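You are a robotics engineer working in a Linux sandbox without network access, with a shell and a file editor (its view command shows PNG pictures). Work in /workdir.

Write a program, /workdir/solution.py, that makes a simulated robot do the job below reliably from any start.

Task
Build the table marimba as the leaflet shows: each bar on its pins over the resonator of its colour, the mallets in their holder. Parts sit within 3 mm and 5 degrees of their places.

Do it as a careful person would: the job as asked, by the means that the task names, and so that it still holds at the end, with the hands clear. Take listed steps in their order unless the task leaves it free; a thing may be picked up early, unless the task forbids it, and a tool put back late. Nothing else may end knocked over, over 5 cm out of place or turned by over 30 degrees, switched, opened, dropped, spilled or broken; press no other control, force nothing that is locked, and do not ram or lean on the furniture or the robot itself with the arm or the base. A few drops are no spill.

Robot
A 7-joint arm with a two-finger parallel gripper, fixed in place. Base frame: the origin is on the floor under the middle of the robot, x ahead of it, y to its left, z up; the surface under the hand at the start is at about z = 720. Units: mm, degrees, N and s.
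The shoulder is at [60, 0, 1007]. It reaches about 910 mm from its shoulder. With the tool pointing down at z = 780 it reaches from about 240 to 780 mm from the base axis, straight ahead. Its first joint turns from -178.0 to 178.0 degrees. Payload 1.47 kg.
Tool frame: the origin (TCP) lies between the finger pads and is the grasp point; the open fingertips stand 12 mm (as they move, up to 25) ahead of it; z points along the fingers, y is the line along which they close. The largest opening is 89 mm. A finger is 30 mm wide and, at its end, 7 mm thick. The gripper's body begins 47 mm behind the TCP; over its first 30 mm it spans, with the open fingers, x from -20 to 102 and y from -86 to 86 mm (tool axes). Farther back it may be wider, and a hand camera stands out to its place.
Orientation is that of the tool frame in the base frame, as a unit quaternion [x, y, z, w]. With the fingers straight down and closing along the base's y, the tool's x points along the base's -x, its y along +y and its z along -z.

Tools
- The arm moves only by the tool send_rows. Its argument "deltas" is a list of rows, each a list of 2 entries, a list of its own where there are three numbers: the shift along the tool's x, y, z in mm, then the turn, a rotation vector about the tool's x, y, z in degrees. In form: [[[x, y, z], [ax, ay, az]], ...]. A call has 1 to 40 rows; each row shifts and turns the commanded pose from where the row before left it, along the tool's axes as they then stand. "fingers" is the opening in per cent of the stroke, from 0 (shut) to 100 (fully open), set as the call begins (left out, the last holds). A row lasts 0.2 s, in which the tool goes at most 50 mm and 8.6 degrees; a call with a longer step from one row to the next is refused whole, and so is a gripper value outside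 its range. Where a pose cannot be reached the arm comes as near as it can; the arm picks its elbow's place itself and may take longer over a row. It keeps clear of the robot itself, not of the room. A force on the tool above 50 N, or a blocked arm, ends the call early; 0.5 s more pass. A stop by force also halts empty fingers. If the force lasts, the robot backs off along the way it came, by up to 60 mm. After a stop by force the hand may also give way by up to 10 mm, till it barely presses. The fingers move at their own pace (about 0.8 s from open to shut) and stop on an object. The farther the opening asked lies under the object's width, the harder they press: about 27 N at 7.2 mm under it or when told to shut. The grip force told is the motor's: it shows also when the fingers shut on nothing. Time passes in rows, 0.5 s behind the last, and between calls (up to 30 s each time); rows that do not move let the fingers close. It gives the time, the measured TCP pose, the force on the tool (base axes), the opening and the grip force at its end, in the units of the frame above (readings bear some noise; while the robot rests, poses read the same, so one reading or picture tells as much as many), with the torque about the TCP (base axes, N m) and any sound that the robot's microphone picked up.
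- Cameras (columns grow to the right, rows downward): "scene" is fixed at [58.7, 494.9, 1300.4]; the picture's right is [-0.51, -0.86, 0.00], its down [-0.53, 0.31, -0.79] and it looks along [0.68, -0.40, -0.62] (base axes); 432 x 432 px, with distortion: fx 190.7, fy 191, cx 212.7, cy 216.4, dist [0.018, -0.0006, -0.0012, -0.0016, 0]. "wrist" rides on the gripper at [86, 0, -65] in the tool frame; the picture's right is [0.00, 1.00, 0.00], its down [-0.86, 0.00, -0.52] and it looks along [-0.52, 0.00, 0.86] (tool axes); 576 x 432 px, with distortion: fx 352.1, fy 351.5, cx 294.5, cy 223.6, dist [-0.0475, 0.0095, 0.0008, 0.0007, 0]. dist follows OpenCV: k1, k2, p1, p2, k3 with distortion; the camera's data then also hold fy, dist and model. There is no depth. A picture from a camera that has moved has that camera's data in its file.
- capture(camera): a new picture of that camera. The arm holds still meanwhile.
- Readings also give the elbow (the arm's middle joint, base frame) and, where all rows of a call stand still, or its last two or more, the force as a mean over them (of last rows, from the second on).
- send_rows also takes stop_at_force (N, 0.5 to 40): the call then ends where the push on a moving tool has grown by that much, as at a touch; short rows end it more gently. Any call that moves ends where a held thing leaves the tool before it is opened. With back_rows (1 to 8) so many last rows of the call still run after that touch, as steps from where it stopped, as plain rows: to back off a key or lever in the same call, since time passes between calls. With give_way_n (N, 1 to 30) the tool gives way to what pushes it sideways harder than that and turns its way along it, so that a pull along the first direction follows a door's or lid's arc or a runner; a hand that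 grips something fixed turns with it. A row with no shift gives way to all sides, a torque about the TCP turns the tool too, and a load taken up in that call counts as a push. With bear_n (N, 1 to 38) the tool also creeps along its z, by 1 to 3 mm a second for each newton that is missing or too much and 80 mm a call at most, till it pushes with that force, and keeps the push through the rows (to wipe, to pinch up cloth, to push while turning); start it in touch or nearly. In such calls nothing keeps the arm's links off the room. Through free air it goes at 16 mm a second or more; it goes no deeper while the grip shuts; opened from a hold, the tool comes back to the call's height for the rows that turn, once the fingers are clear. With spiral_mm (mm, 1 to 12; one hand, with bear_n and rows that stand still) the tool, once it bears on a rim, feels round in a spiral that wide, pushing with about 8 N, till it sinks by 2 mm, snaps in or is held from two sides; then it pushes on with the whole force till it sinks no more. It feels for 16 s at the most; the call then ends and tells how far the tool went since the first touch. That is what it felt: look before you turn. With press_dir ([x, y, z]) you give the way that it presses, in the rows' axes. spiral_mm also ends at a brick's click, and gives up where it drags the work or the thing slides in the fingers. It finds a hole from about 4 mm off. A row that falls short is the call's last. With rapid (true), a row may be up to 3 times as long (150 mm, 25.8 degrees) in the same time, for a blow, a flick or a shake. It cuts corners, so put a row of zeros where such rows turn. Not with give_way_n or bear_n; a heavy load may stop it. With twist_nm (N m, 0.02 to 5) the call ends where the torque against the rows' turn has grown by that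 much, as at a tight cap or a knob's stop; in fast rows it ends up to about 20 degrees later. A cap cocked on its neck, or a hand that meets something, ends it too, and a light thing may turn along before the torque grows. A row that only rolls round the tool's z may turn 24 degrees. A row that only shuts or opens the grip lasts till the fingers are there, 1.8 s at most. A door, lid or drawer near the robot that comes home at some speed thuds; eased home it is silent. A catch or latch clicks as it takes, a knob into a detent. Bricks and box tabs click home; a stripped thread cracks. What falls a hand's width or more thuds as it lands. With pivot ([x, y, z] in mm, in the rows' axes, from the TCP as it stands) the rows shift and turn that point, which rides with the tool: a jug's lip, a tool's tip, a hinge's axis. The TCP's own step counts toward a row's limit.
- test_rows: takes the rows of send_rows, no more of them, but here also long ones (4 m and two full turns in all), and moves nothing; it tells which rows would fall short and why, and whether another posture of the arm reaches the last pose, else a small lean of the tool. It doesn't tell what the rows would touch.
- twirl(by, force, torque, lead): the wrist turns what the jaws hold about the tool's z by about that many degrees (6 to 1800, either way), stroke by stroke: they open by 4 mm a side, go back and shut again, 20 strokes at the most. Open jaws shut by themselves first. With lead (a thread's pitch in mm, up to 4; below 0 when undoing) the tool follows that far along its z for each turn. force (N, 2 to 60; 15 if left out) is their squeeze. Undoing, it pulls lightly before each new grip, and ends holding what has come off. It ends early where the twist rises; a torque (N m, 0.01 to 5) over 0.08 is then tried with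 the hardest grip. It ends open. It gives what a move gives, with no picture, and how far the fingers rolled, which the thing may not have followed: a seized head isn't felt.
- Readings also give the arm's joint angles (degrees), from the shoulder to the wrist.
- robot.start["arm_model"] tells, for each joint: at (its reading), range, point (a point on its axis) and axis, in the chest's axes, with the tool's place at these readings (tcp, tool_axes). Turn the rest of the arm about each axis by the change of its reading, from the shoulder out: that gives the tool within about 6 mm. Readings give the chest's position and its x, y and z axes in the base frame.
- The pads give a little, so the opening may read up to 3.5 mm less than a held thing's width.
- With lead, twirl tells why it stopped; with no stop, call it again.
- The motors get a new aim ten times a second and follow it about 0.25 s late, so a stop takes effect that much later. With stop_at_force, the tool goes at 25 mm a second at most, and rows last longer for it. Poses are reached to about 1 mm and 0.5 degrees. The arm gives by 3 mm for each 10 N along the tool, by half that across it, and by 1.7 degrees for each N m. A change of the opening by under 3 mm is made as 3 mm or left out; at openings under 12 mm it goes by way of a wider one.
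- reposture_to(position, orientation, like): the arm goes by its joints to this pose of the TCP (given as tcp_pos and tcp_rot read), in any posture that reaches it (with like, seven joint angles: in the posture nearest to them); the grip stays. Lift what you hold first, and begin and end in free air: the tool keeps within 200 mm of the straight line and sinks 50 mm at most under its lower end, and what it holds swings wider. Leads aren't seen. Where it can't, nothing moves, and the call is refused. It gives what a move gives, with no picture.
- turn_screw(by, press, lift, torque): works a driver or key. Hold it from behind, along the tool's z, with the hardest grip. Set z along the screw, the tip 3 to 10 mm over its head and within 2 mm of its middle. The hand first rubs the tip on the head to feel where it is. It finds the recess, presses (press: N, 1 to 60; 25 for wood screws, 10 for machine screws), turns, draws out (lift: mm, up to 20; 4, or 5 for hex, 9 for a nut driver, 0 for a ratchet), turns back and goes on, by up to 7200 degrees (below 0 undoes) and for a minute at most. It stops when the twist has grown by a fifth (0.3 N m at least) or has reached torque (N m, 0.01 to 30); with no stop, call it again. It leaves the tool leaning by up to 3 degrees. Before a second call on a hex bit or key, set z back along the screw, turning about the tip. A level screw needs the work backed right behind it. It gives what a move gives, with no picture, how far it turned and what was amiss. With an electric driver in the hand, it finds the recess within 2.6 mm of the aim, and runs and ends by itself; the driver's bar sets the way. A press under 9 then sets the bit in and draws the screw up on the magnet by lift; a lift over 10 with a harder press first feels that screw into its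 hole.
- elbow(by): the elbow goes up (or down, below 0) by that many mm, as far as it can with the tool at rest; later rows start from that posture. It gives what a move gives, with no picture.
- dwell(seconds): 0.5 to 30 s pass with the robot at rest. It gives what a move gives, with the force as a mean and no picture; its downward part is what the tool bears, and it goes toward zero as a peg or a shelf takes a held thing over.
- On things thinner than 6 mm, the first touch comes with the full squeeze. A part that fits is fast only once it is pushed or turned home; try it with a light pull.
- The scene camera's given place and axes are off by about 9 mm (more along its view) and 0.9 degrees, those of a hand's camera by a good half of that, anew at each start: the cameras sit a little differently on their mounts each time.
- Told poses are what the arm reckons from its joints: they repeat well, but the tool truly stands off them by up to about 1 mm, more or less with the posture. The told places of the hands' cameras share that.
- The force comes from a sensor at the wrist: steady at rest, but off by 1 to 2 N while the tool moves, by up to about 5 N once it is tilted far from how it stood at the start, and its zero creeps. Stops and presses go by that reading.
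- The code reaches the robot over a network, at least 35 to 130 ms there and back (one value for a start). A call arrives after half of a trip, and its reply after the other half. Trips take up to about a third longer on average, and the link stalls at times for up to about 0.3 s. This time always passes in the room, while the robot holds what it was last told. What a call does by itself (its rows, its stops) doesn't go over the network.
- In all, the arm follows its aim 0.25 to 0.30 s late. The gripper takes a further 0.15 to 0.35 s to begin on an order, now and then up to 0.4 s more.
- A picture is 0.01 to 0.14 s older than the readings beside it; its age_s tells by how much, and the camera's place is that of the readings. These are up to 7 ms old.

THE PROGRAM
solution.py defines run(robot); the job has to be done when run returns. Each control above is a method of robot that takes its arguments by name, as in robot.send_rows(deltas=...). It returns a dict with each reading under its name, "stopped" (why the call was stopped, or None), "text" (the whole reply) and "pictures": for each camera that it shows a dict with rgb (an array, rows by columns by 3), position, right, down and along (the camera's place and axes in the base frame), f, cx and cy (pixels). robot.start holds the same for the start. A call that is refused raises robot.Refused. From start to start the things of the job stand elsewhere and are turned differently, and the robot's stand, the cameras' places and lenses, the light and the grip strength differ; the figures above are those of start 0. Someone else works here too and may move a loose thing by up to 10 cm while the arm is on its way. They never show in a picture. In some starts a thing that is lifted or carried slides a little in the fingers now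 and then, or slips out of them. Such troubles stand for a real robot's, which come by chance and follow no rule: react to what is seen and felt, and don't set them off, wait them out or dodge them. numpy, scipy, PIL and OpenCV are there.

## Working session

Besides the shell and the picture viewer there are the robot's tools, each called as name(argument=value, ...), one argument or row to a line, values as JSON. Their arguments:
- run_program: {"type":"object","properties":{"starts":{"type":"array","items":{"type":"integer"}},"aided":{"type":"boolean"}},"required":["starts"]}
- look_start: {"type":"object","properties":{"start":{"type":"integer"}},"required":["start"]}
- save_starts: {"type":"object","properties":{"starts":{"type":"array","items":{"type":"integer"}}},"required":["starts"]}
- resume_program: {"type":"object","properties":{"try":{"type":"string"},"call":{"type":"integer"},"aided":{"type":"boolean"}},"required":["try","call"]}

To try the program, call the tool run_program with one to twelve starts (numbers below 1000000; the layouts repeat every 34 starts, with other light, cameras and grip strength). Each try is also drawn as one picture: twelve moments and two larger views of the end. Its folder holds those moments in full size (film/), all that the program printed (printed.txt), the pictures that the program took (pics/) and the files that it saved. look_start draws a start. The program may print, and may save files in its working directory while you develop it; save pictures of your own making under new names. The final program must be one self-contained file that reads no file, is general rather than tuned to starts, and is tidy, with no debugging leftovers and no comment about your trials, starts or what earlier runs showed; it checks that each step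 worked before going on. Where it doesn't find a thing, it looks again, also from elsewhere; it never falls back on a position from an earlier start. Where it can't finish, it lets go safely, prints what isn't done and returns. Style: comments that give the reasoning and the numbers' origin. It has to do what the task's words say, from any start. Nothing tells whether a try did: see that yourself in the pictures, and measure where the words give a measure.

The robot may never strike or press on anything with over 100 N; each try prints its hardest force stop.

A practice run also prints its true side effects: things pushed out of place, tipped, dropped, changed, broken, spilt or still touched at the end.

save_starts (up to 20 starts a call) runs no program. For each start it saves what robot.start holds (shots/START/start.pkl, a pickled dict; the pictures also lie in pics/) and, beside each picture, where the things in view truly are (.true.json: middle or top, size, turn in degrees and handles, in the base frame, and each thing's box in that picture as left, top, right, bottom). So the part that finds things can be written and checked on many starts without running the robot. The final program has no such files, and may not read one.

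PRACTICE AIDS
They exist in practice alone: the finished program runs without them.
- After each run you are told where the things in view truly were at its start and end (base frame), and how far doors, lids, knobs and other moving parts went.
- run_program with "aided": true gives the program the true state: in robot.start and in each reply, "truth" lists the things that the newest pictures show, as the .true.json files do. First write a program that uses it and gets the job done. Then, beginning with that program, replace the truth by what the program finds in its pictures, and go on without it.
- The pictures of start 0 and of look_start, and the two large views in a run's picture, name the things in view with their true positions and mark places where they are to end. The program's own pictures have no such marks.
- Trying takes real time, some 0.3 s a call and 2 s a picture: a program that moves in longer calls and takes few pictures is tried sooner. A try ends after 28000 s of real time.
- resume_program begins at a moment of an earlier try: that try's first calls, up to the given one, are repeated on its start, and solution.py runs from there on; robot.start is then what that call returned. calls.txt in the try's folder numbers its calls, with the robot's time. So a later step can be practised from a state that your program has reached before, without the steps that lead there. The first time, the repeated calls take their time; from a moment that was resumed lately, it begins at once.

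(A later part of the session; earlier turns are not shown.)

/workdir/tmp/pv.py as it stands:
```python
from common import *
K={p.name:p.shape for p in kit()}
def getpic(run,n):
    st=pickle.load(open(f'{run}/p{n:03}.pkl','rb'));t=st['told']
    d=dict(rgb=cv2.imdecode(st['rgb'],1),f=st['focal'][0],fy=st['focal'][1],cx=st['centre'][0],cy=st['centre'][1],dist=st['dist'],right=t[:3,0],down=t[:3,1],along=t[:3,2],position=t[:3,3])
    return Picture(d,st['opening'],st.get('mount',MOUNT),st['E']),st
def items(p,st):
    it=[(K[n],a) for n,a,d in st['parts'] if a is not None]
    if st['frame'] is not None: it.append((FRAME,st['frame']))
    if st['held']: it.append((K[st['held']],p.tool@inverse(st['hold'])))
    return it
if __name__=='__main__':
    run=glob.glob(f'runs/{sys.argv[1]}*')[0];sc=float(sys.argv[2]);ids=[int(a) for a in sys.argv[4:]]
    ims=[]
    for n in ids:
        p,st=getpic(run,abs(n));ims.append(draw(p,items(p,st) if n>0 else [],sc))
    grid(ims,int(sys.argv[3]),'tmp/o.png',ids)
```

```bash
cd /workdir; cat src/f_grips.py; grep -n -m3 -A12 "YELLOW" runs/047_start147/log.txt | head -70
```

```text
# ------------------------------------------------------------------------------------------------- grips

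STEEPEST = 66       # the tool's greatest tilt, in degrees: flatter, the hand meets the table
LOOK_BACK = 75      # how far back from a grip the camera looks at the part: it is then in the picture's middle
LIFT = 45           # takes a part out of the tray's deepest socket, 30 mm
HOVER = 12          # how high a part is held over what takes it, for a look
LET_GO = 6          # the fingers open by this much to let go: 3 mm a side fits between collars, 13 mm apart

# A family of grips: their width, the tool's poses in the part's frame, their costs and, if the fingers are to come
# at a slant to the faces, the width and the tool's offset that they start from.
Grips = collections.namedtuple("Grips", "width holds cost slant", defaults=[None])
# Where a part may go, the heights it may drop from, the height of the way in, points that the camera should
# see from there, and whether that is its seat.
Places = collections.namedtuple("Places", "goals drops rise watch final")
Plan = collections.namedtuple("Plan", "cost width opening hold slant path goal drop")


def grips_on(shape, block, across, anchors, depths, least=50):
    """Grips on two opposite faces of a block of a shape (a row for Boxes.of), which close along axis across.

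    The fingertips pass each of the anchors by each of the depths, from all sides round that axis, and the
    pads must cover least square mm. The cost falls with the pads' hold.
    """
    block, closing = np.reshape(block, (3, 2)), np.eye(3)[across]
    width = np.ptp(block[across])
    square_on = np.c_[np.cross(closing, -Z), closing, -Z] if across < 2 else np.c_[Y, Z, X]
    turns = [square_on @ rot(tilt * Y) @ rot(flip * Z) for tilt in range(0, 360, 10) for flip in (0, 180)]
    offsets = lattice((-7, 0, 7), [0], np.array(depths) - fingertip(width))
    holds = (spread_over(anchors, turns)[:, None] @ spread_over(offsets, [np.eye(3)])).reshape(-1, 4, 4)
    face = lattice(*([0] if axis == across else np.arange(low + 1, high, 2) for axis, (low, high) in enumerate(block)))
    pads = np.linalg.inv(holds @ pose((fingertip(width) - 15) * Z))     # a pad is 30 mm square
    touched = np.array([(abs(apply(pad, face)) < 15).all(1) for pad in pads])
    area = 4.0 * touched.sum(1) + 1e-6
    lever = np.linalg.norm(4 * touched @ face / area[:, None] - shape.corners.mean(0), axis=1)
    cost = 250 / area + (lever / 60) ** 2 + 0.1 * np.tile(abs(offsets[:, 0]) > 0, len(holds) // len(offsets))
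    able = area > least
    able[able] = hand_boxes(width + 1).gaps(shape.boxes, holds[able], 1) > 0
    return Grips(width, holds[able], cost[able])


def scoops():
    """Grips that stand a toppled panel up. One pad meets its raised edge, that deep, and the other fingertip its
    upper face; as they shut and rise, that tip rides up the face and turns the panel square to the pads."""
    families, along = [], np.array((0, -22, 22, -45, 45, -68, 68, -100, 100, -135, 135))
    alike = spread_over(np.outer(along, X), [rot(180 * axis) for axis in (0 * X, X, Y, Z)])
    for (depth, slant), side, pitch in itertools.product(((16, 20), (16, 35), (16, 48), (13, 58), (10, 50), (10, 65)),
                                                         (1, -1), (0, 20, -20)):
        corner = pose((0, 0, 24 - depth), rot((180 + pitch) * Y)) @ pose((13 * np.sign(pitch), 0, -fingertip(6)))
        width = (6 + depth * np.sin(np.radians(slant))) / np.cos(np.radians(slant))
        edge = pose((0, -3 * side, 24))
        start = edge @ turn(-side * slant * X) @ inverse(edge) @ pose(side * (width / 2 - 3) * Y) @ corner
        offset = inverse(corner) @ start @ pose((fingertip(6) - fingertip(width)) * Z)
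        cost = np.repeat((along / 45) ** 2, 4) + (40 + abs(pitch)) / depth + slant / 20
        families.append(Grips(6, alike @ corner, cost, (width, offset)))
    return families


def grips(part):
    """The families of grips that can set a part in its place, and of those that can only move it elsewhere."""
    shape = part.shape
    if part.kind == "resonator":
        collar, tube = (-16, 16, -16, 16, -COLLAR, 0), (-13, 13, -13, 13, TAPER - shape.length, -COLLAR)
        along = np.outer(np.linspace(-32, TAPER + 4 - shape.length, 3), Z)
        # With no room beside it, the collar's 3 mm ledge can be pinched. The depths keep the fingertips 0.6 mm off
        # the tube as they come from 0, 10, 20, 30 and 40 degrees round it.
        pinch = grips_on(shape, collar, 2, [-COLLAR / 2 * Z], (-13.6, -15.7, -17.3, -18.4, -19), least=10)
        return ([grips_on(shape, collar, across, [-6 * Z], (0, 3, 6, 10)) for across in (0, 1)],
                [grips_on(shape, tube, across, along, (-7, 0, 6)) for across in (0, 1)] + [pinch])
    if part.kind == "bar":
        half = shape.length / 2
        along = np.outer((0, -18, 18, -36, 36, 10 - half, half - 10), X)
        return [grips_on(shape, (-half, half, -14, 14, -6, 6), 1, along, (-3.8, -1, 1, 3))], []
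    if part.kind == "rail":
        return [grips_on(shape, (-184, 184, -7, 7, -7, 7), 1, np.outer((0, -40, 40), X), (-3.4, -1.5, 1, 3.5))], []
    if part.kind == "panel":
        board = (-169, 169, -3, 3, -24, 24)
        return ([grips_on(shape, board, 1, np.outer((0, -40, 40), X), (-6, 0))],
                scoops() + [grips_on(shape, board, 2, np.outer((0, -22, 22, -68, 68), X), (2, 6))])
    width, holds, cost, _ = grips_on(shape, (-12, 12, -12, 12, -12, 12), 0, [0 * Z], (8, 14))
    rolls = range(0, 180, 30)           # a mallet's head is round
    holds, cost = np.concatenate([turn(roll * Z) @ holds for roll in rolls]), np.tile(cost, len(rolls))
    # To aim its point the camera has to see it: between the picture's top, 31 degrees up, and the head in the middle.
    point = apply(np.linalg.inv(holds @ MOUNT), [-147 * Z])[:, 0]
    in_sight = abs(np.degrees(np.arctan2(point[:, 1], point[:, 2])) + 13) < 17
    return [Grips(width, holds[in_sight], cost[in_sight])], [Grips(width, holds[~in_sight], cost[~in_sight])]


def seats(part, frame, side):
    """The poses in which a part is in its place, all alike to the eye. Of twins, side 1 is the farther one."""
    y = PITCH * (3 - COLOURS.index(part.colour)) if part.colour in COLOURS else 0
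    place, yaw, symmetry = {
        "resonator": ((0, y, RACK_TOP + COLLAR), 0, 90),
        "panel": ((SLOT_X, 0, SLOT_FLOOR + 24), 90, 180),
        "rail": ((side * RAIL_X, 0, WALL_TOP + 7), 90 - side * np.degrees(np.arctan(RAIL_SLOPE)), 180),
        "bar": ((0, y, WALL_TOP + 14 + 6), 0, 180),
        "mallet": ((side * HOLDER_X, HOLDER_Y, HOLDER_TOP - HOLDER_DEPTH + 147), 0, 30)}[part.kind]
    turns = [rot((yaw + more) * Z) @ rot(flip * X) for more in range(0, 360, symmetry)
             for flip in ((0, 180) if part.kind == "panel" else (0,))]
    return frame @ spread_over([place], turns)


def way_in(part):
    """How far a part goes down from where it first meets what takes it, to its seat."""
    return {"resonator": part.shape.length - COLLAR, "panel": WALL_TOP - SLOT_FLOOR, "rail": DOWEL_TOP - WALL_TOP,
            "bar": PIN, "mallet": HOLDER_DEPTH}[part.kind]


def tilts(poses):
    return np.degrees(np.arccos(np.clip(-poses[..., 2, 2], -1, 1)))


class Planner:
    """Chooses how to grip a part so that the hand is free where it takes it and where it puts it."""

    def __init__(self, arm, fixed, loose, unknown, failed):
        self.arm, self.fixed, self.loose, self.unknown, self.failed = arm, fixed, loose, unknown, failed

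    def crowding(self, paths, opening):
        """A cost for how near the hand comes to things along each path (n, k, 4, 4); infinite if too near.

        The fingers go by feel, so at a price they may come close to fixed things. Loose things, which a
        touch topples, and the hand's bulk, which is less well known, get more room.
        """
        fingers = finger_boxes(opening)
        hand = Boxes.join([fingers.pick(fingers.middle[:, 2] > -15), fingers.pick(fingers.middle[:, 2] <= -15).grown(2),
                           PALM.grown(3)])
        gaps = np.full((2, len(paths)), 20.0)
        for k in range(paths.shape[1]):
            for gap, boxes in zip(gaps, (self.fixed, self.loose)):
                able = (gaps[0] > 0.3) & (gaps[1] > 2.5)
                gap[able] = np.minimum(gap[able], hand.gaps(boxes, paths[able, k], 20))
        able = (gaps[0] > 0.3) & (gaps[1] > 2.5)
        cost = np.full(len(paths), np.inf)
        cost[able] = (1.5 * np.exp((1.3 - gaps[0, able]) / 2) + 4 * (gaps[0, able] < 1.3) +
                      3 * np.exp((2.5 - gaps[1, able]) / 4) + 0.5 * (hand.gaps(self.unknown, paths[able, 0], 1) < 0))
        return cost

    def strain(self, path):
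        """A cost for the arm's posture along a path; infinite if it cannot follow it or the forearm hits."""
        joints = self.arm.posture(path)
        if joints is None or self.arm.forearm(joints[0]).gaps(Boxes.join([self.fixed, self.loose]), np.eye(4))[0] < 10:
            return np.inf
        bent_back = max(0.0, abs(joints[0, 4]) - 90)        # with the wrist bent back, the hand can hardly rise
        if bent_back and self.arm.posture([path[0], raised(path[-1], 75), raised(path[-1], 150)]) is None:
            return np.inf
        spare = np.minimum(joints - self.arm.limits[:, 0], self.arm.limits[:, 1] - joints).min()
        return np.exp(-spare / 8) + 0.3 * (joints[0, 6] / 170) ** 2 + abs(joints[0, 2]) / 70 + bent_back / 10

    def takings(self, at, width, holds, slant):
        """For each grip on a part at a pose: its path (grip, way down, way up), its cost and the best opening."""
        width, offset = slant or (width, np.eye(4))
        tools = at @ holds @ offset
        paths = np.stack([tools @ pose(-back * Z) for back in (0, LOOK_BACK / 3, 2 * LOOK_BACK / 3, LOOK_BACK)] +
                         [pose(up * Z) @ tools for up in (LIFT / 2, LIFT)], 1)
        able = (tilts(tools) < STEEPEST) & self.arm.near_enough(paths).all(1)
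        cost, openings = np.where(able, (tilts(tools) / 40) ** 2, np.inf), np.full(len(holds), 14.0)
        for failed in self.failed:      # a grip within 25 mm and some 20 degrees of one that failed may fail again
            cost += 3 * (np.linalg.norm((tools - failed)[:, :3] * (36, 36, 36, 1), axis=(1, 2)) < 25)
        cost[able] += self.crowding(paths[able][:, [0, 4, 5]], width) / 2
        able = np.isfinite(cost)
        # Seven millimetres a side forgive any error of sight; where room is short, half of that will do.
        wide, narrow = (self.crowding(paths[able, :4], width + more) / 2 for more in (14, 7))
        cost[able] += np.minimum(wide, narrow + 0.5)
        openings[able] = np.where(wide < narrow + 0.5, 14, 7)
        return paths, cost, width + openings

    def puttings(self, goals, drops, rise, width, holds):
        """For each grip and each goal: the cost, and the least of the drops that leaves the fingers room."""
        tools = goals[None] @ holds[:, None]
        cost, drop = np.full(tools.shape[:2], np.inf), np.zeros(tools.shape[:2])
        able = (tilts(tools) < STEEPEST) & self.arm.near_enough(tools) & self.arm.near_enough(pose(rise * Z) @ tools)
        for height in drops:
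            paths = np.stack([pose(up * Z) @ tools[able] for up in (height, height + 25, rise)], 1)
            trial = np.full_like(cost, np.inf)
            trial[able] = self.crowding(paths, width + LET_GO) + (tilts(tools[able]) / 40) ** 2
            trial += (height > 0) + height / 8
            drop[trial < cost] = height
            cost = np.minimum(cost, trial)
        return cost, drop

    def choose(self, at, families, places):
        """The cheapest Plan to bring a part from a pose (None: it is in the hand) to one of its Places, or None."""
        options, (goals, drops, rise, watch, _) = [], places
        for width, holds, cost, slant in families:
            able = (tilts(goals[None] @ holds[:, None]) < STEEPEST).any(1)
            holds, cost = holds[able], cost[able]
            paths, openings = [None] * len(holds), np.zeros(len(holds))
            if at is not None:
                paths, taking, openings = self.takings(at, width, holds, slant)
                cost = cost + taking
            able = np.argsort(cost)[:min(400, np.isfinite(cost).sum())]
            putting, drop = self.puttings(goals, drops, rise, width, holds[able])
            for row, goal in zip(*np.nonzero(np.isfinite(putting))):
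                k = able[row]
                options.append(Plan(cost[k] + putting[row, goal], width, openings[k], holds[k], slant, paths[k],
                                    goals[goal], drop[row, goal]))
        best, strains = None, {}
        for plan in sorted(options, key=lambda option: option.cost):
            if len(strains) > 600 or (best and plan.cost > best.cost - 0.1):
                break
            tool = plan.goal @ plan.hold
            cost = plan.cost + 3 * self.fixed.hide(apply(raised(tool, rise), MOUNT[:3, 3]), watch).any()
            for path in ([] if at is None else [plan.path[[0, 3, 5]]]) + [np.array([tool, raised(tool, rise)])]:
                # Poses within some 12 mm and 3 degrees of each other share their strain.
                key = np.r_[path[0, :3, 3] / 12, path[0, :3, :3].ravel() * 20].round().tobytes()
                if key not in strains and cost < np.inf:
                    strains[key] = self.strain(path)
                cost += strains.get(key, np.inf)
            if cost < (best.cost if best else np.inf):
                best = plan._replace(cost=cost)
        return best

    def dragging(self, shape, at, ground):
        """The tool's path (over, on and after) to drag a lying part into the open by the shut fingertips, or None.

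        The spot that is pressed needs a free way; the rest can trail round a corner, but is better off without.
        """
        things, drags = Boxes.join([self.fixed, self.loose]), []
        tall = things.pick(things.middle[:, 2] + things.half[:, 2] > TABLE_Z + 30)
        middle = shape.ends.mean(0)
        # Pressed at an end, a part may tip; a bar that lies nearly level has to risk it, if only its end is in reach.
        shares = (0, 0.6, -0.6) + ((1.7, -1.7) if shape.ends[0, 0] and abs(at[2, 0]) < 0.05 else ())
        for share in shares:
            spot = apply(at, np.clip(middle + share * (shape.ends[0] - middle), *shape.corners[[0, -1]] * 0.85))
            spot[2] = shape.boxes.at(at).tops_near(spot, 0).max()
            piece = Boxes.of([(-13, 13, -13, 13, shape.boxes.lowest(at) + 2 - spot[2], 0)])
            for heading, far in itertools.product(range(0, 360, 15), (40, 70, 100)):
                shifts = spread_over(np.outer(np.linspace(0, far, 21), rot(heading * Z) @ X), [np.eye(3)])
                way = shifts @ pose(spot)
                gaps, whole = piece.gaps(things, way), shape.boxes.gaps(things, shifts @ raised(at, 2), 0)
                if gaps.min() > min(gaps[0], 0) - 1 and piece.gaps(ground, way[-1])[0] < -13:
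                    room = shape.boxes.gaps(tall, shifts[-1] @ at, 30)[0] + piece.gaps(tall, way[-1], 70)[0]
                    again = sum(np.linalg.norm((failed - way[-1])[:2, 3]) < 50 for failed in self.failed)
                    drags.append((far / 10 + 10 * (whole[0] - whole.min()) + 100 * again - room, way[::10, :3, 3]))
        turns = [rot(yaw * Z) @ rot((180 + pitch) * Y) @ rot(roll * X) for yaw, pitch, roll in
                 lattice(range(0, 360, 30), (0, 12, -12, 25, -25, 45, -45), (0, 20, -20, 38, -38))]
        tools = spread_over(7 * np.array([0 * Z, X, -X, Y, -Y]), turns)
        awkward = (tilts(tools) / 40) ** 2 + tools[:, :3, 3].any(1) / 2
        # Of slanting fingertips, the lowest edge or corner touches.
        corners = np.c_[-np.sign(tools[:, 2, :2].round(2)) * (13, 7), np.full(len(tools), fingertip(0))]
        tools[:, :3, 3] -= np.einsum("nij,nj->ni", tools[:, :3, :3], corners)
        for _, way in sorted(drags, key=lambda drag: drag[0])[:40]:
            paths = np.stack([pose(point) @ tools for point in (way[0] + LIFT * Z, *way, way[-1] + LIFT * Z)], 1)
            cost = self.crowding(paths, 0) + awkward
            cost[np.argsort(cost)[40:]] = np.inf
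            cost += [self.strain(path) if able else 0 for path, able in zip(paths, np.isfinite(cost))]
            if cost.min() < 10:
                return paths[cost.argmin(), [0, 1, 3]]
        return None


69:[243] YELLOW RESONATOR [595. 504. 737.] cost 1.9 w26/40 tilt 3/3 drop 0 final False hold [-19.22   0.   -32.  ]
70-[250]   pic 28 lag [-0.01 -0.2  -0.42 -0.08 -0.05  0.17] q [ 41.  56.   1.  55.   1.  66. -38.]
71-[250]   approach: moved [ 0.14 -0.19  0.   -0.    0.   -0.07]
72-[256]   took: width 25.8 27.6 F [0.2, 0.0, -0.6]
73-[264]   pic 29 lag [ 0.1  -0.16 -0.12  0.02  0.04  0.21] q [ 48.  52.  -2.  67.  -1.  62. 126.]
74-[264]   held: change [ 0.4   0.11 -0.96  0.15 -0.67 -0.12] edges 0.93 paint 0.80 n 66
75-[269]   lowered [ 0.04  0.56  1.36  0.07  0.08 -0.16] F [-0.1, 0.2, 0.1] T [0.0, 0.0, -0.02]
76-[272]   pic 30 lag [ 0.09  0.02 -0.21 -0.01  0.03 -0.18] q [ 48.  51.  -3.  64.  -0.  67. 127.]
77:[272] YELLOW RESONATOR [534. 445. 737.] cost 8.1 w32/46 tilt 47/40 drop 10 final True hold [-21.38   0.     8.59]
78-[282]   pic 31 lag [-0.23 -0.48 -0.16 -0.09 -0.06 -0.08] q [  23.   36.    4.  103.   65.   48. -122.]
79-[282]   approach: moved [-0.36 -0.49  0.   -0.   -0.   -0.01]
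80-[290]   took: width 31.9 27.8 F [-0.8, -0.3, 1.7]
81-[295]   pic 32 lag [-0.22 -0.13  0.65 -0.03 -0.04  0.02] q [  1.  48.  -1.  37.   1. 135.   1.]
82-[295]   held: change [ 0.6   0.13  0.34  0.07 -0.08 -0.05] edges 0.84 paint 0.00 n 58
83-[297]   pic 33 lag [-0.45 -0.32  0.13  0.11  0.02  0.09] q [  1.  42.  -1.  60.   1. 118.   0.]
84-[297]   held: change [ 0.02  0.05 -0.01  0.04 -0.13 -0.04] edges 0.87 paint 0.00 n 58
85-[303]   lowered [-0.14 -0.14  9.06  0.18  0.2   0.09] F [-1.1, 0.4, -1.7] T [-0.05, 0.0, 0.02]
86-[306]   pic 34 lag [-0.11 -0.32 -0.56  0.17  0.07  0.07] q [  1.  42.  -1.  62.   1. 116.   0.]
87-[306]   sits yellow resonator 1 edges 0.94 n 68 [-0.57 -0.2   0.02  0.01  0.01  0.03]
88-[310]   pic 35 lag [-0.37  0.6   0.22 -0.06 -0.08  0.05] q [ 16. -33.  -0. 144. -12.  43. -40.]
89-[313]   pic 36 lag [-0.24 -0.12  0.45  0.01 -0.18 -0.24] q [ -22.  -22.   -3.  133.   26.   72. -170.]
--
163:[497] YELLOW BAR [432. 176. 740.] cost 5.5 w28/42 tilt 21/0 drop 0 final True hold [-58.96   0.    26.14]
164-[499]   REFUSED it found no way there; nothing moved
165-[502]   swing 1 True None [ -9. -18.  16. 132.  22.  66.  86.] [ -9. -18.  15. 132.  22.  66.  86.]
166-[502]   REFUSED it found no way there; nothing moved
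167-[503]   swing 0 True None [-18. -27.  25. 140.  33.  68. 126.] [-18. -27.  25. 140.  33.  68. 126.]
168-[503]   REFUSED it found no way there; nothing moved
169-[503]   swing 0 False None [-28. -36.  35. 147.  44.  69. 165.] [-18. -27.  25. 140.  33.  68. 126.]
170-[503]   swing 1 False None [-28. -36.  35. 147.  44.  69. 165.] [-18. -27.  25. 140.  33.  68. 126.]
171-[503]   swing 2 False None [-28. -36.  35. 147.  44.  69. 165.] [-18. -27.  25. 140.  33.  68. 126.]
172-[506]   REFUSED it found no way there; nothing moved
173-[507]   swing 1 True None [-26. -23.  18. 119.  22.  75. 155.] [-26. -23.  18. 119.  22.  74. 155.]
174-[507]   REFUSED it found no way there; nothing moved
175-[509]   swing 0 True None [-27. -30.  26. 133.  33.  72. 160.] [-26. -30.  26. 133.  33.  72. 160.]
```

```bash
cd /workdir; sed -n 160,200p runs/047_start147/log.txt; grep -n "reposture" runs/047_start147/calls.txt | tail -12; cat tmp/jb.py; cat tmp/debug.py | head -120
```

```text
[493]   lowered [ 0.52 -0.08 -0.08  0.19 -0.12  0.13] F [-0.1, 0.2, 0.4] T [-0.03, 0.07, -0.01]
[497]   pic 62 lag [ 0.1  -0.16 -0.6   0.18 -0.2   0.11] q [ 10.  -0.  -3. 117.   0.  63.   6.]
[497]   sits orange bar 1 edges 0.93 n 92 [ 0.98  0.02 -0.02 -0.   -0.03  0.15]
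[497] YELLOW BAR [432. 176. 740.] cost 5.5 w28/42 tilt 21/0 drop 0 final True hold [-58.96   0.    26.14]
[499]   REFUSED it found no way there; nothing moved
[502]   swing 1 True None [ -9. -18.  16. 132.  22.  66.  86.] [ -9. -18.  15. 132.  22.  66.  86.]
[502]   REFUSED it found no way there; nothing moved
[503]   swing 0 True None [-18. -27.  25. 140.  33.  68. 126.] [-18. -27.  25. 140.  33.  68. 126.]
[503]   REFUSED it found no way there; nothing moved
[503]   swing 0 False None [-28. -36.  35. 147.  44.  69. 165.] [-18. -27.  25. 140.  33.  68. 126.]
[503]   swing 1 False None [-28. -36.  35. 147.  44.  69. 165.] [-18. -27.  25. 140.  33.  68. 126.]
[503]   swing 2 False None [-28. -36.  35. 147.  44.  69. 165.] [-18. -27.  25. 140.  33.  68. 126.]
[506]   REFUSED it found no way there; nothing moved
[507]   swing 1 True None [-26. -23.  18. 119.  22.  75. 155.] [-26. -23.  18. 119.  22.  74. 155.]
[507]   REFUSED it found no way there; nothing moved
[509]   swing 0 True None [-27. -30.  26. 133.  33.  72. 160.] [-26. -30.  26. 133.  33.  72. 160.]
[509]   REFUSED it found no way there; nothing moved
[509]   swing 0 False None [-28. -36.  35. 147.  44.  69. 165.] [-26. -30.  26. 133.  33.  72. 160.]
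[509]   swing 1 False None [-28. -36.  35. 147.  44.  69. 165.] [-26. -30.  26. 133.  33.  72. 160.]
[509]   swing 2 False None [-28. -36.  35. 147.  44.  69. 165.] [-26. -30.  26. 133.  33.  72. 160.]
[509]   ! travel there is no free way
[509]   ! approach there is no free way
[509] GREEN BAR [ 392. -295.  742.] cost 1.3 w28/42 tilt 10/10 drop 0 final True hold [ 3.84  0.   21.8 ]
[518]   pic 63 lag [-0.17 -0.11  0.07 -0.17 -0.04 -0.13] q [-35.  13.  -2. 122.  -7.  53. -33.]
[518]   approach: moved [ 0.09  0.04  0.   -0.   -0.   -0.02]
[524]   took: width 28.1 27.7 F [-0.4, 0.1, -1.3]
[529]   pic 64 lag [ 0.26 -0.49  0.15 -0.16 -0.09 -0.23] q [ -5.  10.   1. 110.  -1.  69.  -3.]
[529]   held: change [-0.32  0.11  0.04  0.02 -0.17  0.03] edges 0.92 paint 1.00 n 85
[533]   lowered [ 0.81 -0.56 -0.12 -0.23  0.04 -0.28] F [-0.4, 0.7, 0.2] T [-0.1, -0.03, 0.0]
[536]   pic 65 lag [ 0.24 -0.26 -0.27 -0.15  0.   -0.27] q [ -5.   8.   1. 106.  -1.  75.  -3.]
[536]   sits green bar 1 edges 0.96 n 94 [ 1.03 -0.56 -0.01  0.   -0.02 -0.28]
[538]   pic 66 lag [-0.73 -0.25  0.9  -0.05 -0.23 -0.04] q [ 16. -34.  -0. 144. -12.  43. -40.]
[542]   pic 67 lag [ 0.74 -0.5   0.45  0.03  0.06  0.05] q [  17.  -28.  -36.  134.   10.   67. -156.]
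[546]   pic 68 lag [ 0.98 -0.53  0.32 -0.16 -0.08 -0.1 ] q [-31. -22.  -2. 131.  19.  50.  20.]
[546]   sits red bar 3 edges 0.97 n 322 [ 0.84  0.31 -0.   -0.01  0.01  0.07]
[546]   sits orange bar 3 edges 0.97 n 310 [ 0.94  0.38  0.02 -0.    0.03  0.14]
[546]   sits green bar 3 edges 0.98 n 262 [ 0.79 -0.38  0.01 -0.    0.01 -0.22]
[546] YELLOW BAR [432. 176. 740.] cost 8.5 w28/42 tilt 21/0 drop 0 final True hold [-58.96   0.    26.14]
[548]   REFUSED it found no way there; nothing moved
[550]   swing 1 True None [-30. -29.  16. 139.  32.  60.  92.] [-31. -29.  18. 139.  32.  60.  92.]
[550]   REFUSED it found no way there; nothing moved
356:356 628.2 s reposture_to
357:357 634.1 s reposture_to
359:359 637.3 s reposture_to
361:361 641.5 s reposture_to
363:363 645.3 s reposture_to
364:364 646.8 s reposture_to
365:365 649.5 s reposture_to
366:366 650.9 s reposture_to
367:367 652.1 s reposture_to
368:368 658.1 s reposture_to
370:370 661.2 s reposture_to
372:372 665.5 s reposture_to
from pv import *
import re
class Fake:
    Refused=Exception
    def __init__(s,st): s.start=st
def getjob(run,n):
    run=glob.glob(f'/workdir/runs/{run}*')[0];start=int(re.search(r'start(\d+)',run).group(1))
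    p,st=getpic(run,n);first=pickle.load(open(f'{run}/p010.pkl','rb'))
    j=Job(Fake(pickle.load(open(f'/workdir/shots/{start%34}/start.pkl','rb'))))
    j.mount_error,j.frame,j.tray,j.leaflet=st['E'],st['frame'],first['frame'],st['leaflet']
    pool=list(j.parts)
    for name,at,done in st['parts']:
        q=[a for a in pool if a.name==name][0];pool.remove(q);q.at,q.done=at,done
    j.overview=[getpic(run,k)[0] for k in range(1,10)]
    for v in j.overview: v.camera=v.told@st['E']
    j.arm.aim=st['aim'];j.p={q.name:q for q in j.parts}
    return j,p,st


# ---- debugging
import time as _time, pickle as _pickle, traceback as _tb
np.set_printoptions(precision=2, suppress=True, linewidth=200)
_log = open("log.txt", "w")
_S = dict(n=0, job=None, t=_time.process_time())
def log(*a):
    j = _S["job"]
    print(f"[{j.arm.reading['time_s']:.0f}]" if j else "", *a, file=_log, flush=True)
def _wrap(cls, name, after):
    f = getattr(cls, name)
    def g(self, *a, **k):
        try:
            r = f(self, *a, **k)
        except Trouble as e:
            log("  !", name, e); raise
        after(self, r, *a, **k)
        return r
    setattr(cls, name, g)
def _d(a, b): return np.concatenate(difference(a, b))
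def _init(self, r, *a): _S["job"] = self
_wrap(Job, "__init__", _init)
def _look(self, p):
    _S["n"] += 1
    st = dict(rgb=cv2.imencode(".png", p.rgb.astype(np.uint8))[1], told=p.told, focal=p.focal, centre=p.centre, dist=p.dist, opening=self.arm.opening, E=self.mount_error, mount=self.arm.mount, miss=self.arm.miss,
              aim=self.arm.aim, frame=self.frame, leaflet=self.leaflet, parts=[(q.name, q.at, q.done) for q in self.parts], held=self.held and self.held.name, hold=self.plan and self.plan.hold, goal=self.plan and self.plan.goal)
    _pickle.dump(st, open(f"p{_S['n']:03}.pkl", "wb"))
    log("  pic", _S["n"], "lag", _d(self.arm.aim, p.tool), "q", self.arm.joints.round())
_wrap(Job, "look", _look)
_wrap(Job, "find_the_frame", lambda s, r: log("frame", s.frame[:3, 3], rot_vector(s.frame[:3, :3]), "E", _d(np.eye(4), s.mount_error), "leaflet", s.leaflet is not None and s.leaflet[:3, 3]))
_wrap(Job, "locate", lambda s, r, *a: log("  located; missing", [p.name for p in s.missing()]))
def _prep(s, r, part):
    p = r[0]
    if p is None: return log(part.name.upper(), part.at[:3, 3].round(), "NO PLAN")
    log(part.name.upper(), part.at[:3, 3].round(), f"cost {p.cost:.1f} w{p.width:.0f}/{p.opening:.0f}{(p.slant is not None) * chr(83)} tilt {tilts(p.path[0]):.0f}/{tilts(p.goal @ p.hold):.0f} drop {p.drop:.0f} final {r[1].final}", "hold", p.hold[:3, 3])
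_wrap(Job, "prepare", _prep)
_wrap(Job, "approach", lambda s, r, part: log("  approach: moved", _d(s.arm.aim, r[0].path[3])))
_wrap(Job, "take", lambda s, r, *a: log("  took: width", s.arm.opening, s.arm.reading["grasp_force"], "F", s.arm.reading["force"]))
def _send(s, r, rows, **k):
    _S["sends"] = _S.get("sends", 0) + 1
    if r and "by as much as was asked" not in r: log("  stop:", r[:18] if "by as much as was asked" in r else r[:150], "F", s.reading["force"], "T", s.reading["torque"], "w", s.opening)
    t = s.reading["text"]
    for w in ("sound", "heard", "short"):
        if w in t and not r: log("  text:", t[max(0, t.index(w) - 60):t.index(w) + 100].replace("\n", " "))
_wrap(Arm, "send", _send)
def _swing(s, r, target, joints, splits=2):
    if not r or splits < 2 or abs(s.joints - joints).max() > 25: log("  swing", splits, r, s.reading["stopped"], joints.round(), s.joints.round())
_wrap(Arm, "swing", _swing)
_wrap(Job, "lower", lambda s, r, target: log("  lowered", _d(target, s.arm.tool), "F", s.arm.reading["force"], "T", s.arm.reading["torque"]))
_wrap(Arm, "press", lambda s, r, t, *a, **k: log("  PRESS", a, k, s.tool[:3, 3], "F", s.reading["force"]))
_wrap(Job, "work_in", lambda s, r, target, search: r or log("  NOT IN", _d(target, s.arm.tool)))
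_si = Job.start_in
def _start(self, target, depth):
    n = _S.get("sends", 0); r = _si(self, target, depth)
    log("  start_in" if _S["sends"] - n == 1 else "  RUBBED", depth, _S["sends"] - n - 1, r is not None and _d(target, r), "W", self.arm.wrench.ravel())
    return r
Job.start_in = _start
_sh = Job.sight_held
def _sight(self):
    h = self.plan.hold; r = _sh(self)
    m = Match(self.held.shape, r.tool @ inverse(self.plan.hold), [r], self.things(), within=1.5)
    log("  held: change", _d(inverse(h), inverse(self.plan.hold)), f"edges {m.edges:.2f} paint {m.paint:.2f} n {m.count}")
    return r
Job.sight_held = _sight
_tf = Job.track_frame
def _track(self, pictures):
    f = self.frame; r = _tf(self, pictures)
    if self.frame is f or apart(f, self.frame)[0] > 1.0: log("  FRAME", len(pictures), _d(f, self.frame)[[0, 1, 5]], "total", _d(self.tray, self.frame)[[0, 1, 5]])
    return r
Job.track_frame = _track
def _sits(s, r, part, pictures):
    seat = s.seat_near(part, part.at); m = Match(part.shape, part.at, pictures, s.things(part), within=1.5)
    log("  sits" if r else "  NOT SITTING", part.name, len(pictures), f"edges {m.edges:.2f} n {m.count}", _d(seat, part.at))
_wrap(Job, "sits", _sits)
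for _n in ("travel", "put", "line_up", "look_for"): _wrap(Job, _n, lambda *a, **k: None)
_run = run
def run(robot):
    try:
        _run(robot)
    except Exception:
        log(_tb.format_exc()); print(_tb.format_exc()[-600:])
    log("cpu", round(_time.process_time() - _S["t"]), "pictures", _S["n"])
_b = Job.build
def _build(self):
    try: _b(self)
    except Trouble: raise
    except Exception: log("Error", _tb.format_exc()); raise
Job.build = _build
_run2 = run
def run(robot):
    f = robot.reposture_to
    class R:
        def __getattr__(s, n): return getattr(robot, n)
        def reposture_to(s, **k):
            try: return f(**k)
            except robot.Refused as e:
                log("  REFUSED", str(e)[:220]); raise
    _run2(R())
_wrap(Arm, "close_gently", lambda s, r: log("  closed gently", s.opening, s.tool[:3, 3], "F", s.reading["force"]))
_wrap(Arm, "draw_up", lambda s, r, h: log("  drew up", round(h), s.opening, s.tool[:3, 3], "F", s.reading["force"]))
_sl = Arm.slide
def _slide(self, *t, **k):
    w = self.wrench; r = _sl(self, *t, **k)
    if k.get("feel") == 5 and not r:
        d = (self.wrench - w) @ self.tool[:3, :3]
        if apart(self.tool, t[-1])[0] > 4: log("  FELT", apply(inverse(t[-1]), self.tool[:3, 3]), "tool-axes dF dT", d.ravel(), "at", (inverse(_S["job"].frame) @ self.tool)[:3].round(2).tolist(), self.reading["stopped"][:200])
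    return r
Arm.slide = _slide
```

```bash
cd /workdir; grep -h REFUSED -A1 runs/04[0-7]_*/log.txt | grep "swing 0 False" | awk '{$1="";print}' | cut -c1-70 | sort | uniq -c | sort -rn | head -40; grep -c REFUSED runs/04[4-7]_*/log.txt
```

```text
      2  swing 0 False None [-28. -36. 35. 147. 44. 69. 165.] [-30. -33. 26. 1
      2  swing 0 False None [-28. -36. 35. 147. 44. 69. 165.] [-28. -30. 26. 1
      2  swing 0 False None [-28. -36. 35. 147. 44. 69. 165.] [-28. -29. 26. 1
      1  swing 0 False None [-28. -36. 35. 147. 44. 69. 165.] [-30. -33. 27. 1
      1  swing 0 False None [-28. -36. 35. 147. 44. 69. 165.] [-29. -33. 26. 1
      1  swing 0 False None [-28. -36. 35. 147. 44. 69. 165.] [-29. -32. 26. 1
      1  swing 0 False None [-28. -36. 35. 147. 44. 69. 165.] [-27. -30. 26. 1
      1  swing 0 False None [-28. -36. 35. 147. 44. 69. 165.] [-26. -30. 26. 1
      1  swing 0 False None [-28. -36. 35. 147. 44. 69. 165.] [-18. -27. 25. 1
      1  swing 0 False None [-27. -47. 0. 142. 24. 73. -62.] [-28. -38. 0. 129
      1  swing 0 False None [-27. -42. 0. 139. 22. 71. -62.] [-26. -40. -0. 13
      1  swing 0 False None [-26. -47. 0. 150. 25. 66. -64.] [-26. -38. 0. 135
      1  swing 0 False None [-26. -47. 0. 150. 25. 66. -64.] [-26. -38. -0. 13
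      1  swing 0 False None [-26. -47. 0. 150. 25. 66. -64.] [-24. -39. -0. 14
      1  swing 0 False None [-26. -45. -0. 146. 23. 67. -64.] [-25. -43. -1. 1
runs/044_start125/log.txt:0
runs/044_start126/log.txt:0
runs/044_start127/log.txt:0
runs/044_start128/log.txt:0
runs/044_start129/log.txt:0
runs/044_start130/log.txt:0
runs/044_start131/log.txt:2
runs/044_start132/log.txt:0
runs/044_start133/log.txt:0
runs/044_start134/log.txt:0
runs/044_start135/log.txt:0
runs/044_start142/log.txt:1
runs/045_start129/log.txt:0
runs/046_start129/log.txt:0
runs/047_start136/log.txt:0
runs/047_start137/log.txt:18
runs/047_start138/log.txt:0
runs/047_start139/log.txt:0
runs/047_start140/log.txt:1
runs/047_start141/log.txt:1
runs/047_start143/log.txt:0
runs/047_start144/log.txt:3
runs/047_start145/log.txt:1
runs/047_start146/log.txt:1
runs/047_start147/log.txt:36
runs/047_start150/log.txt:0
```

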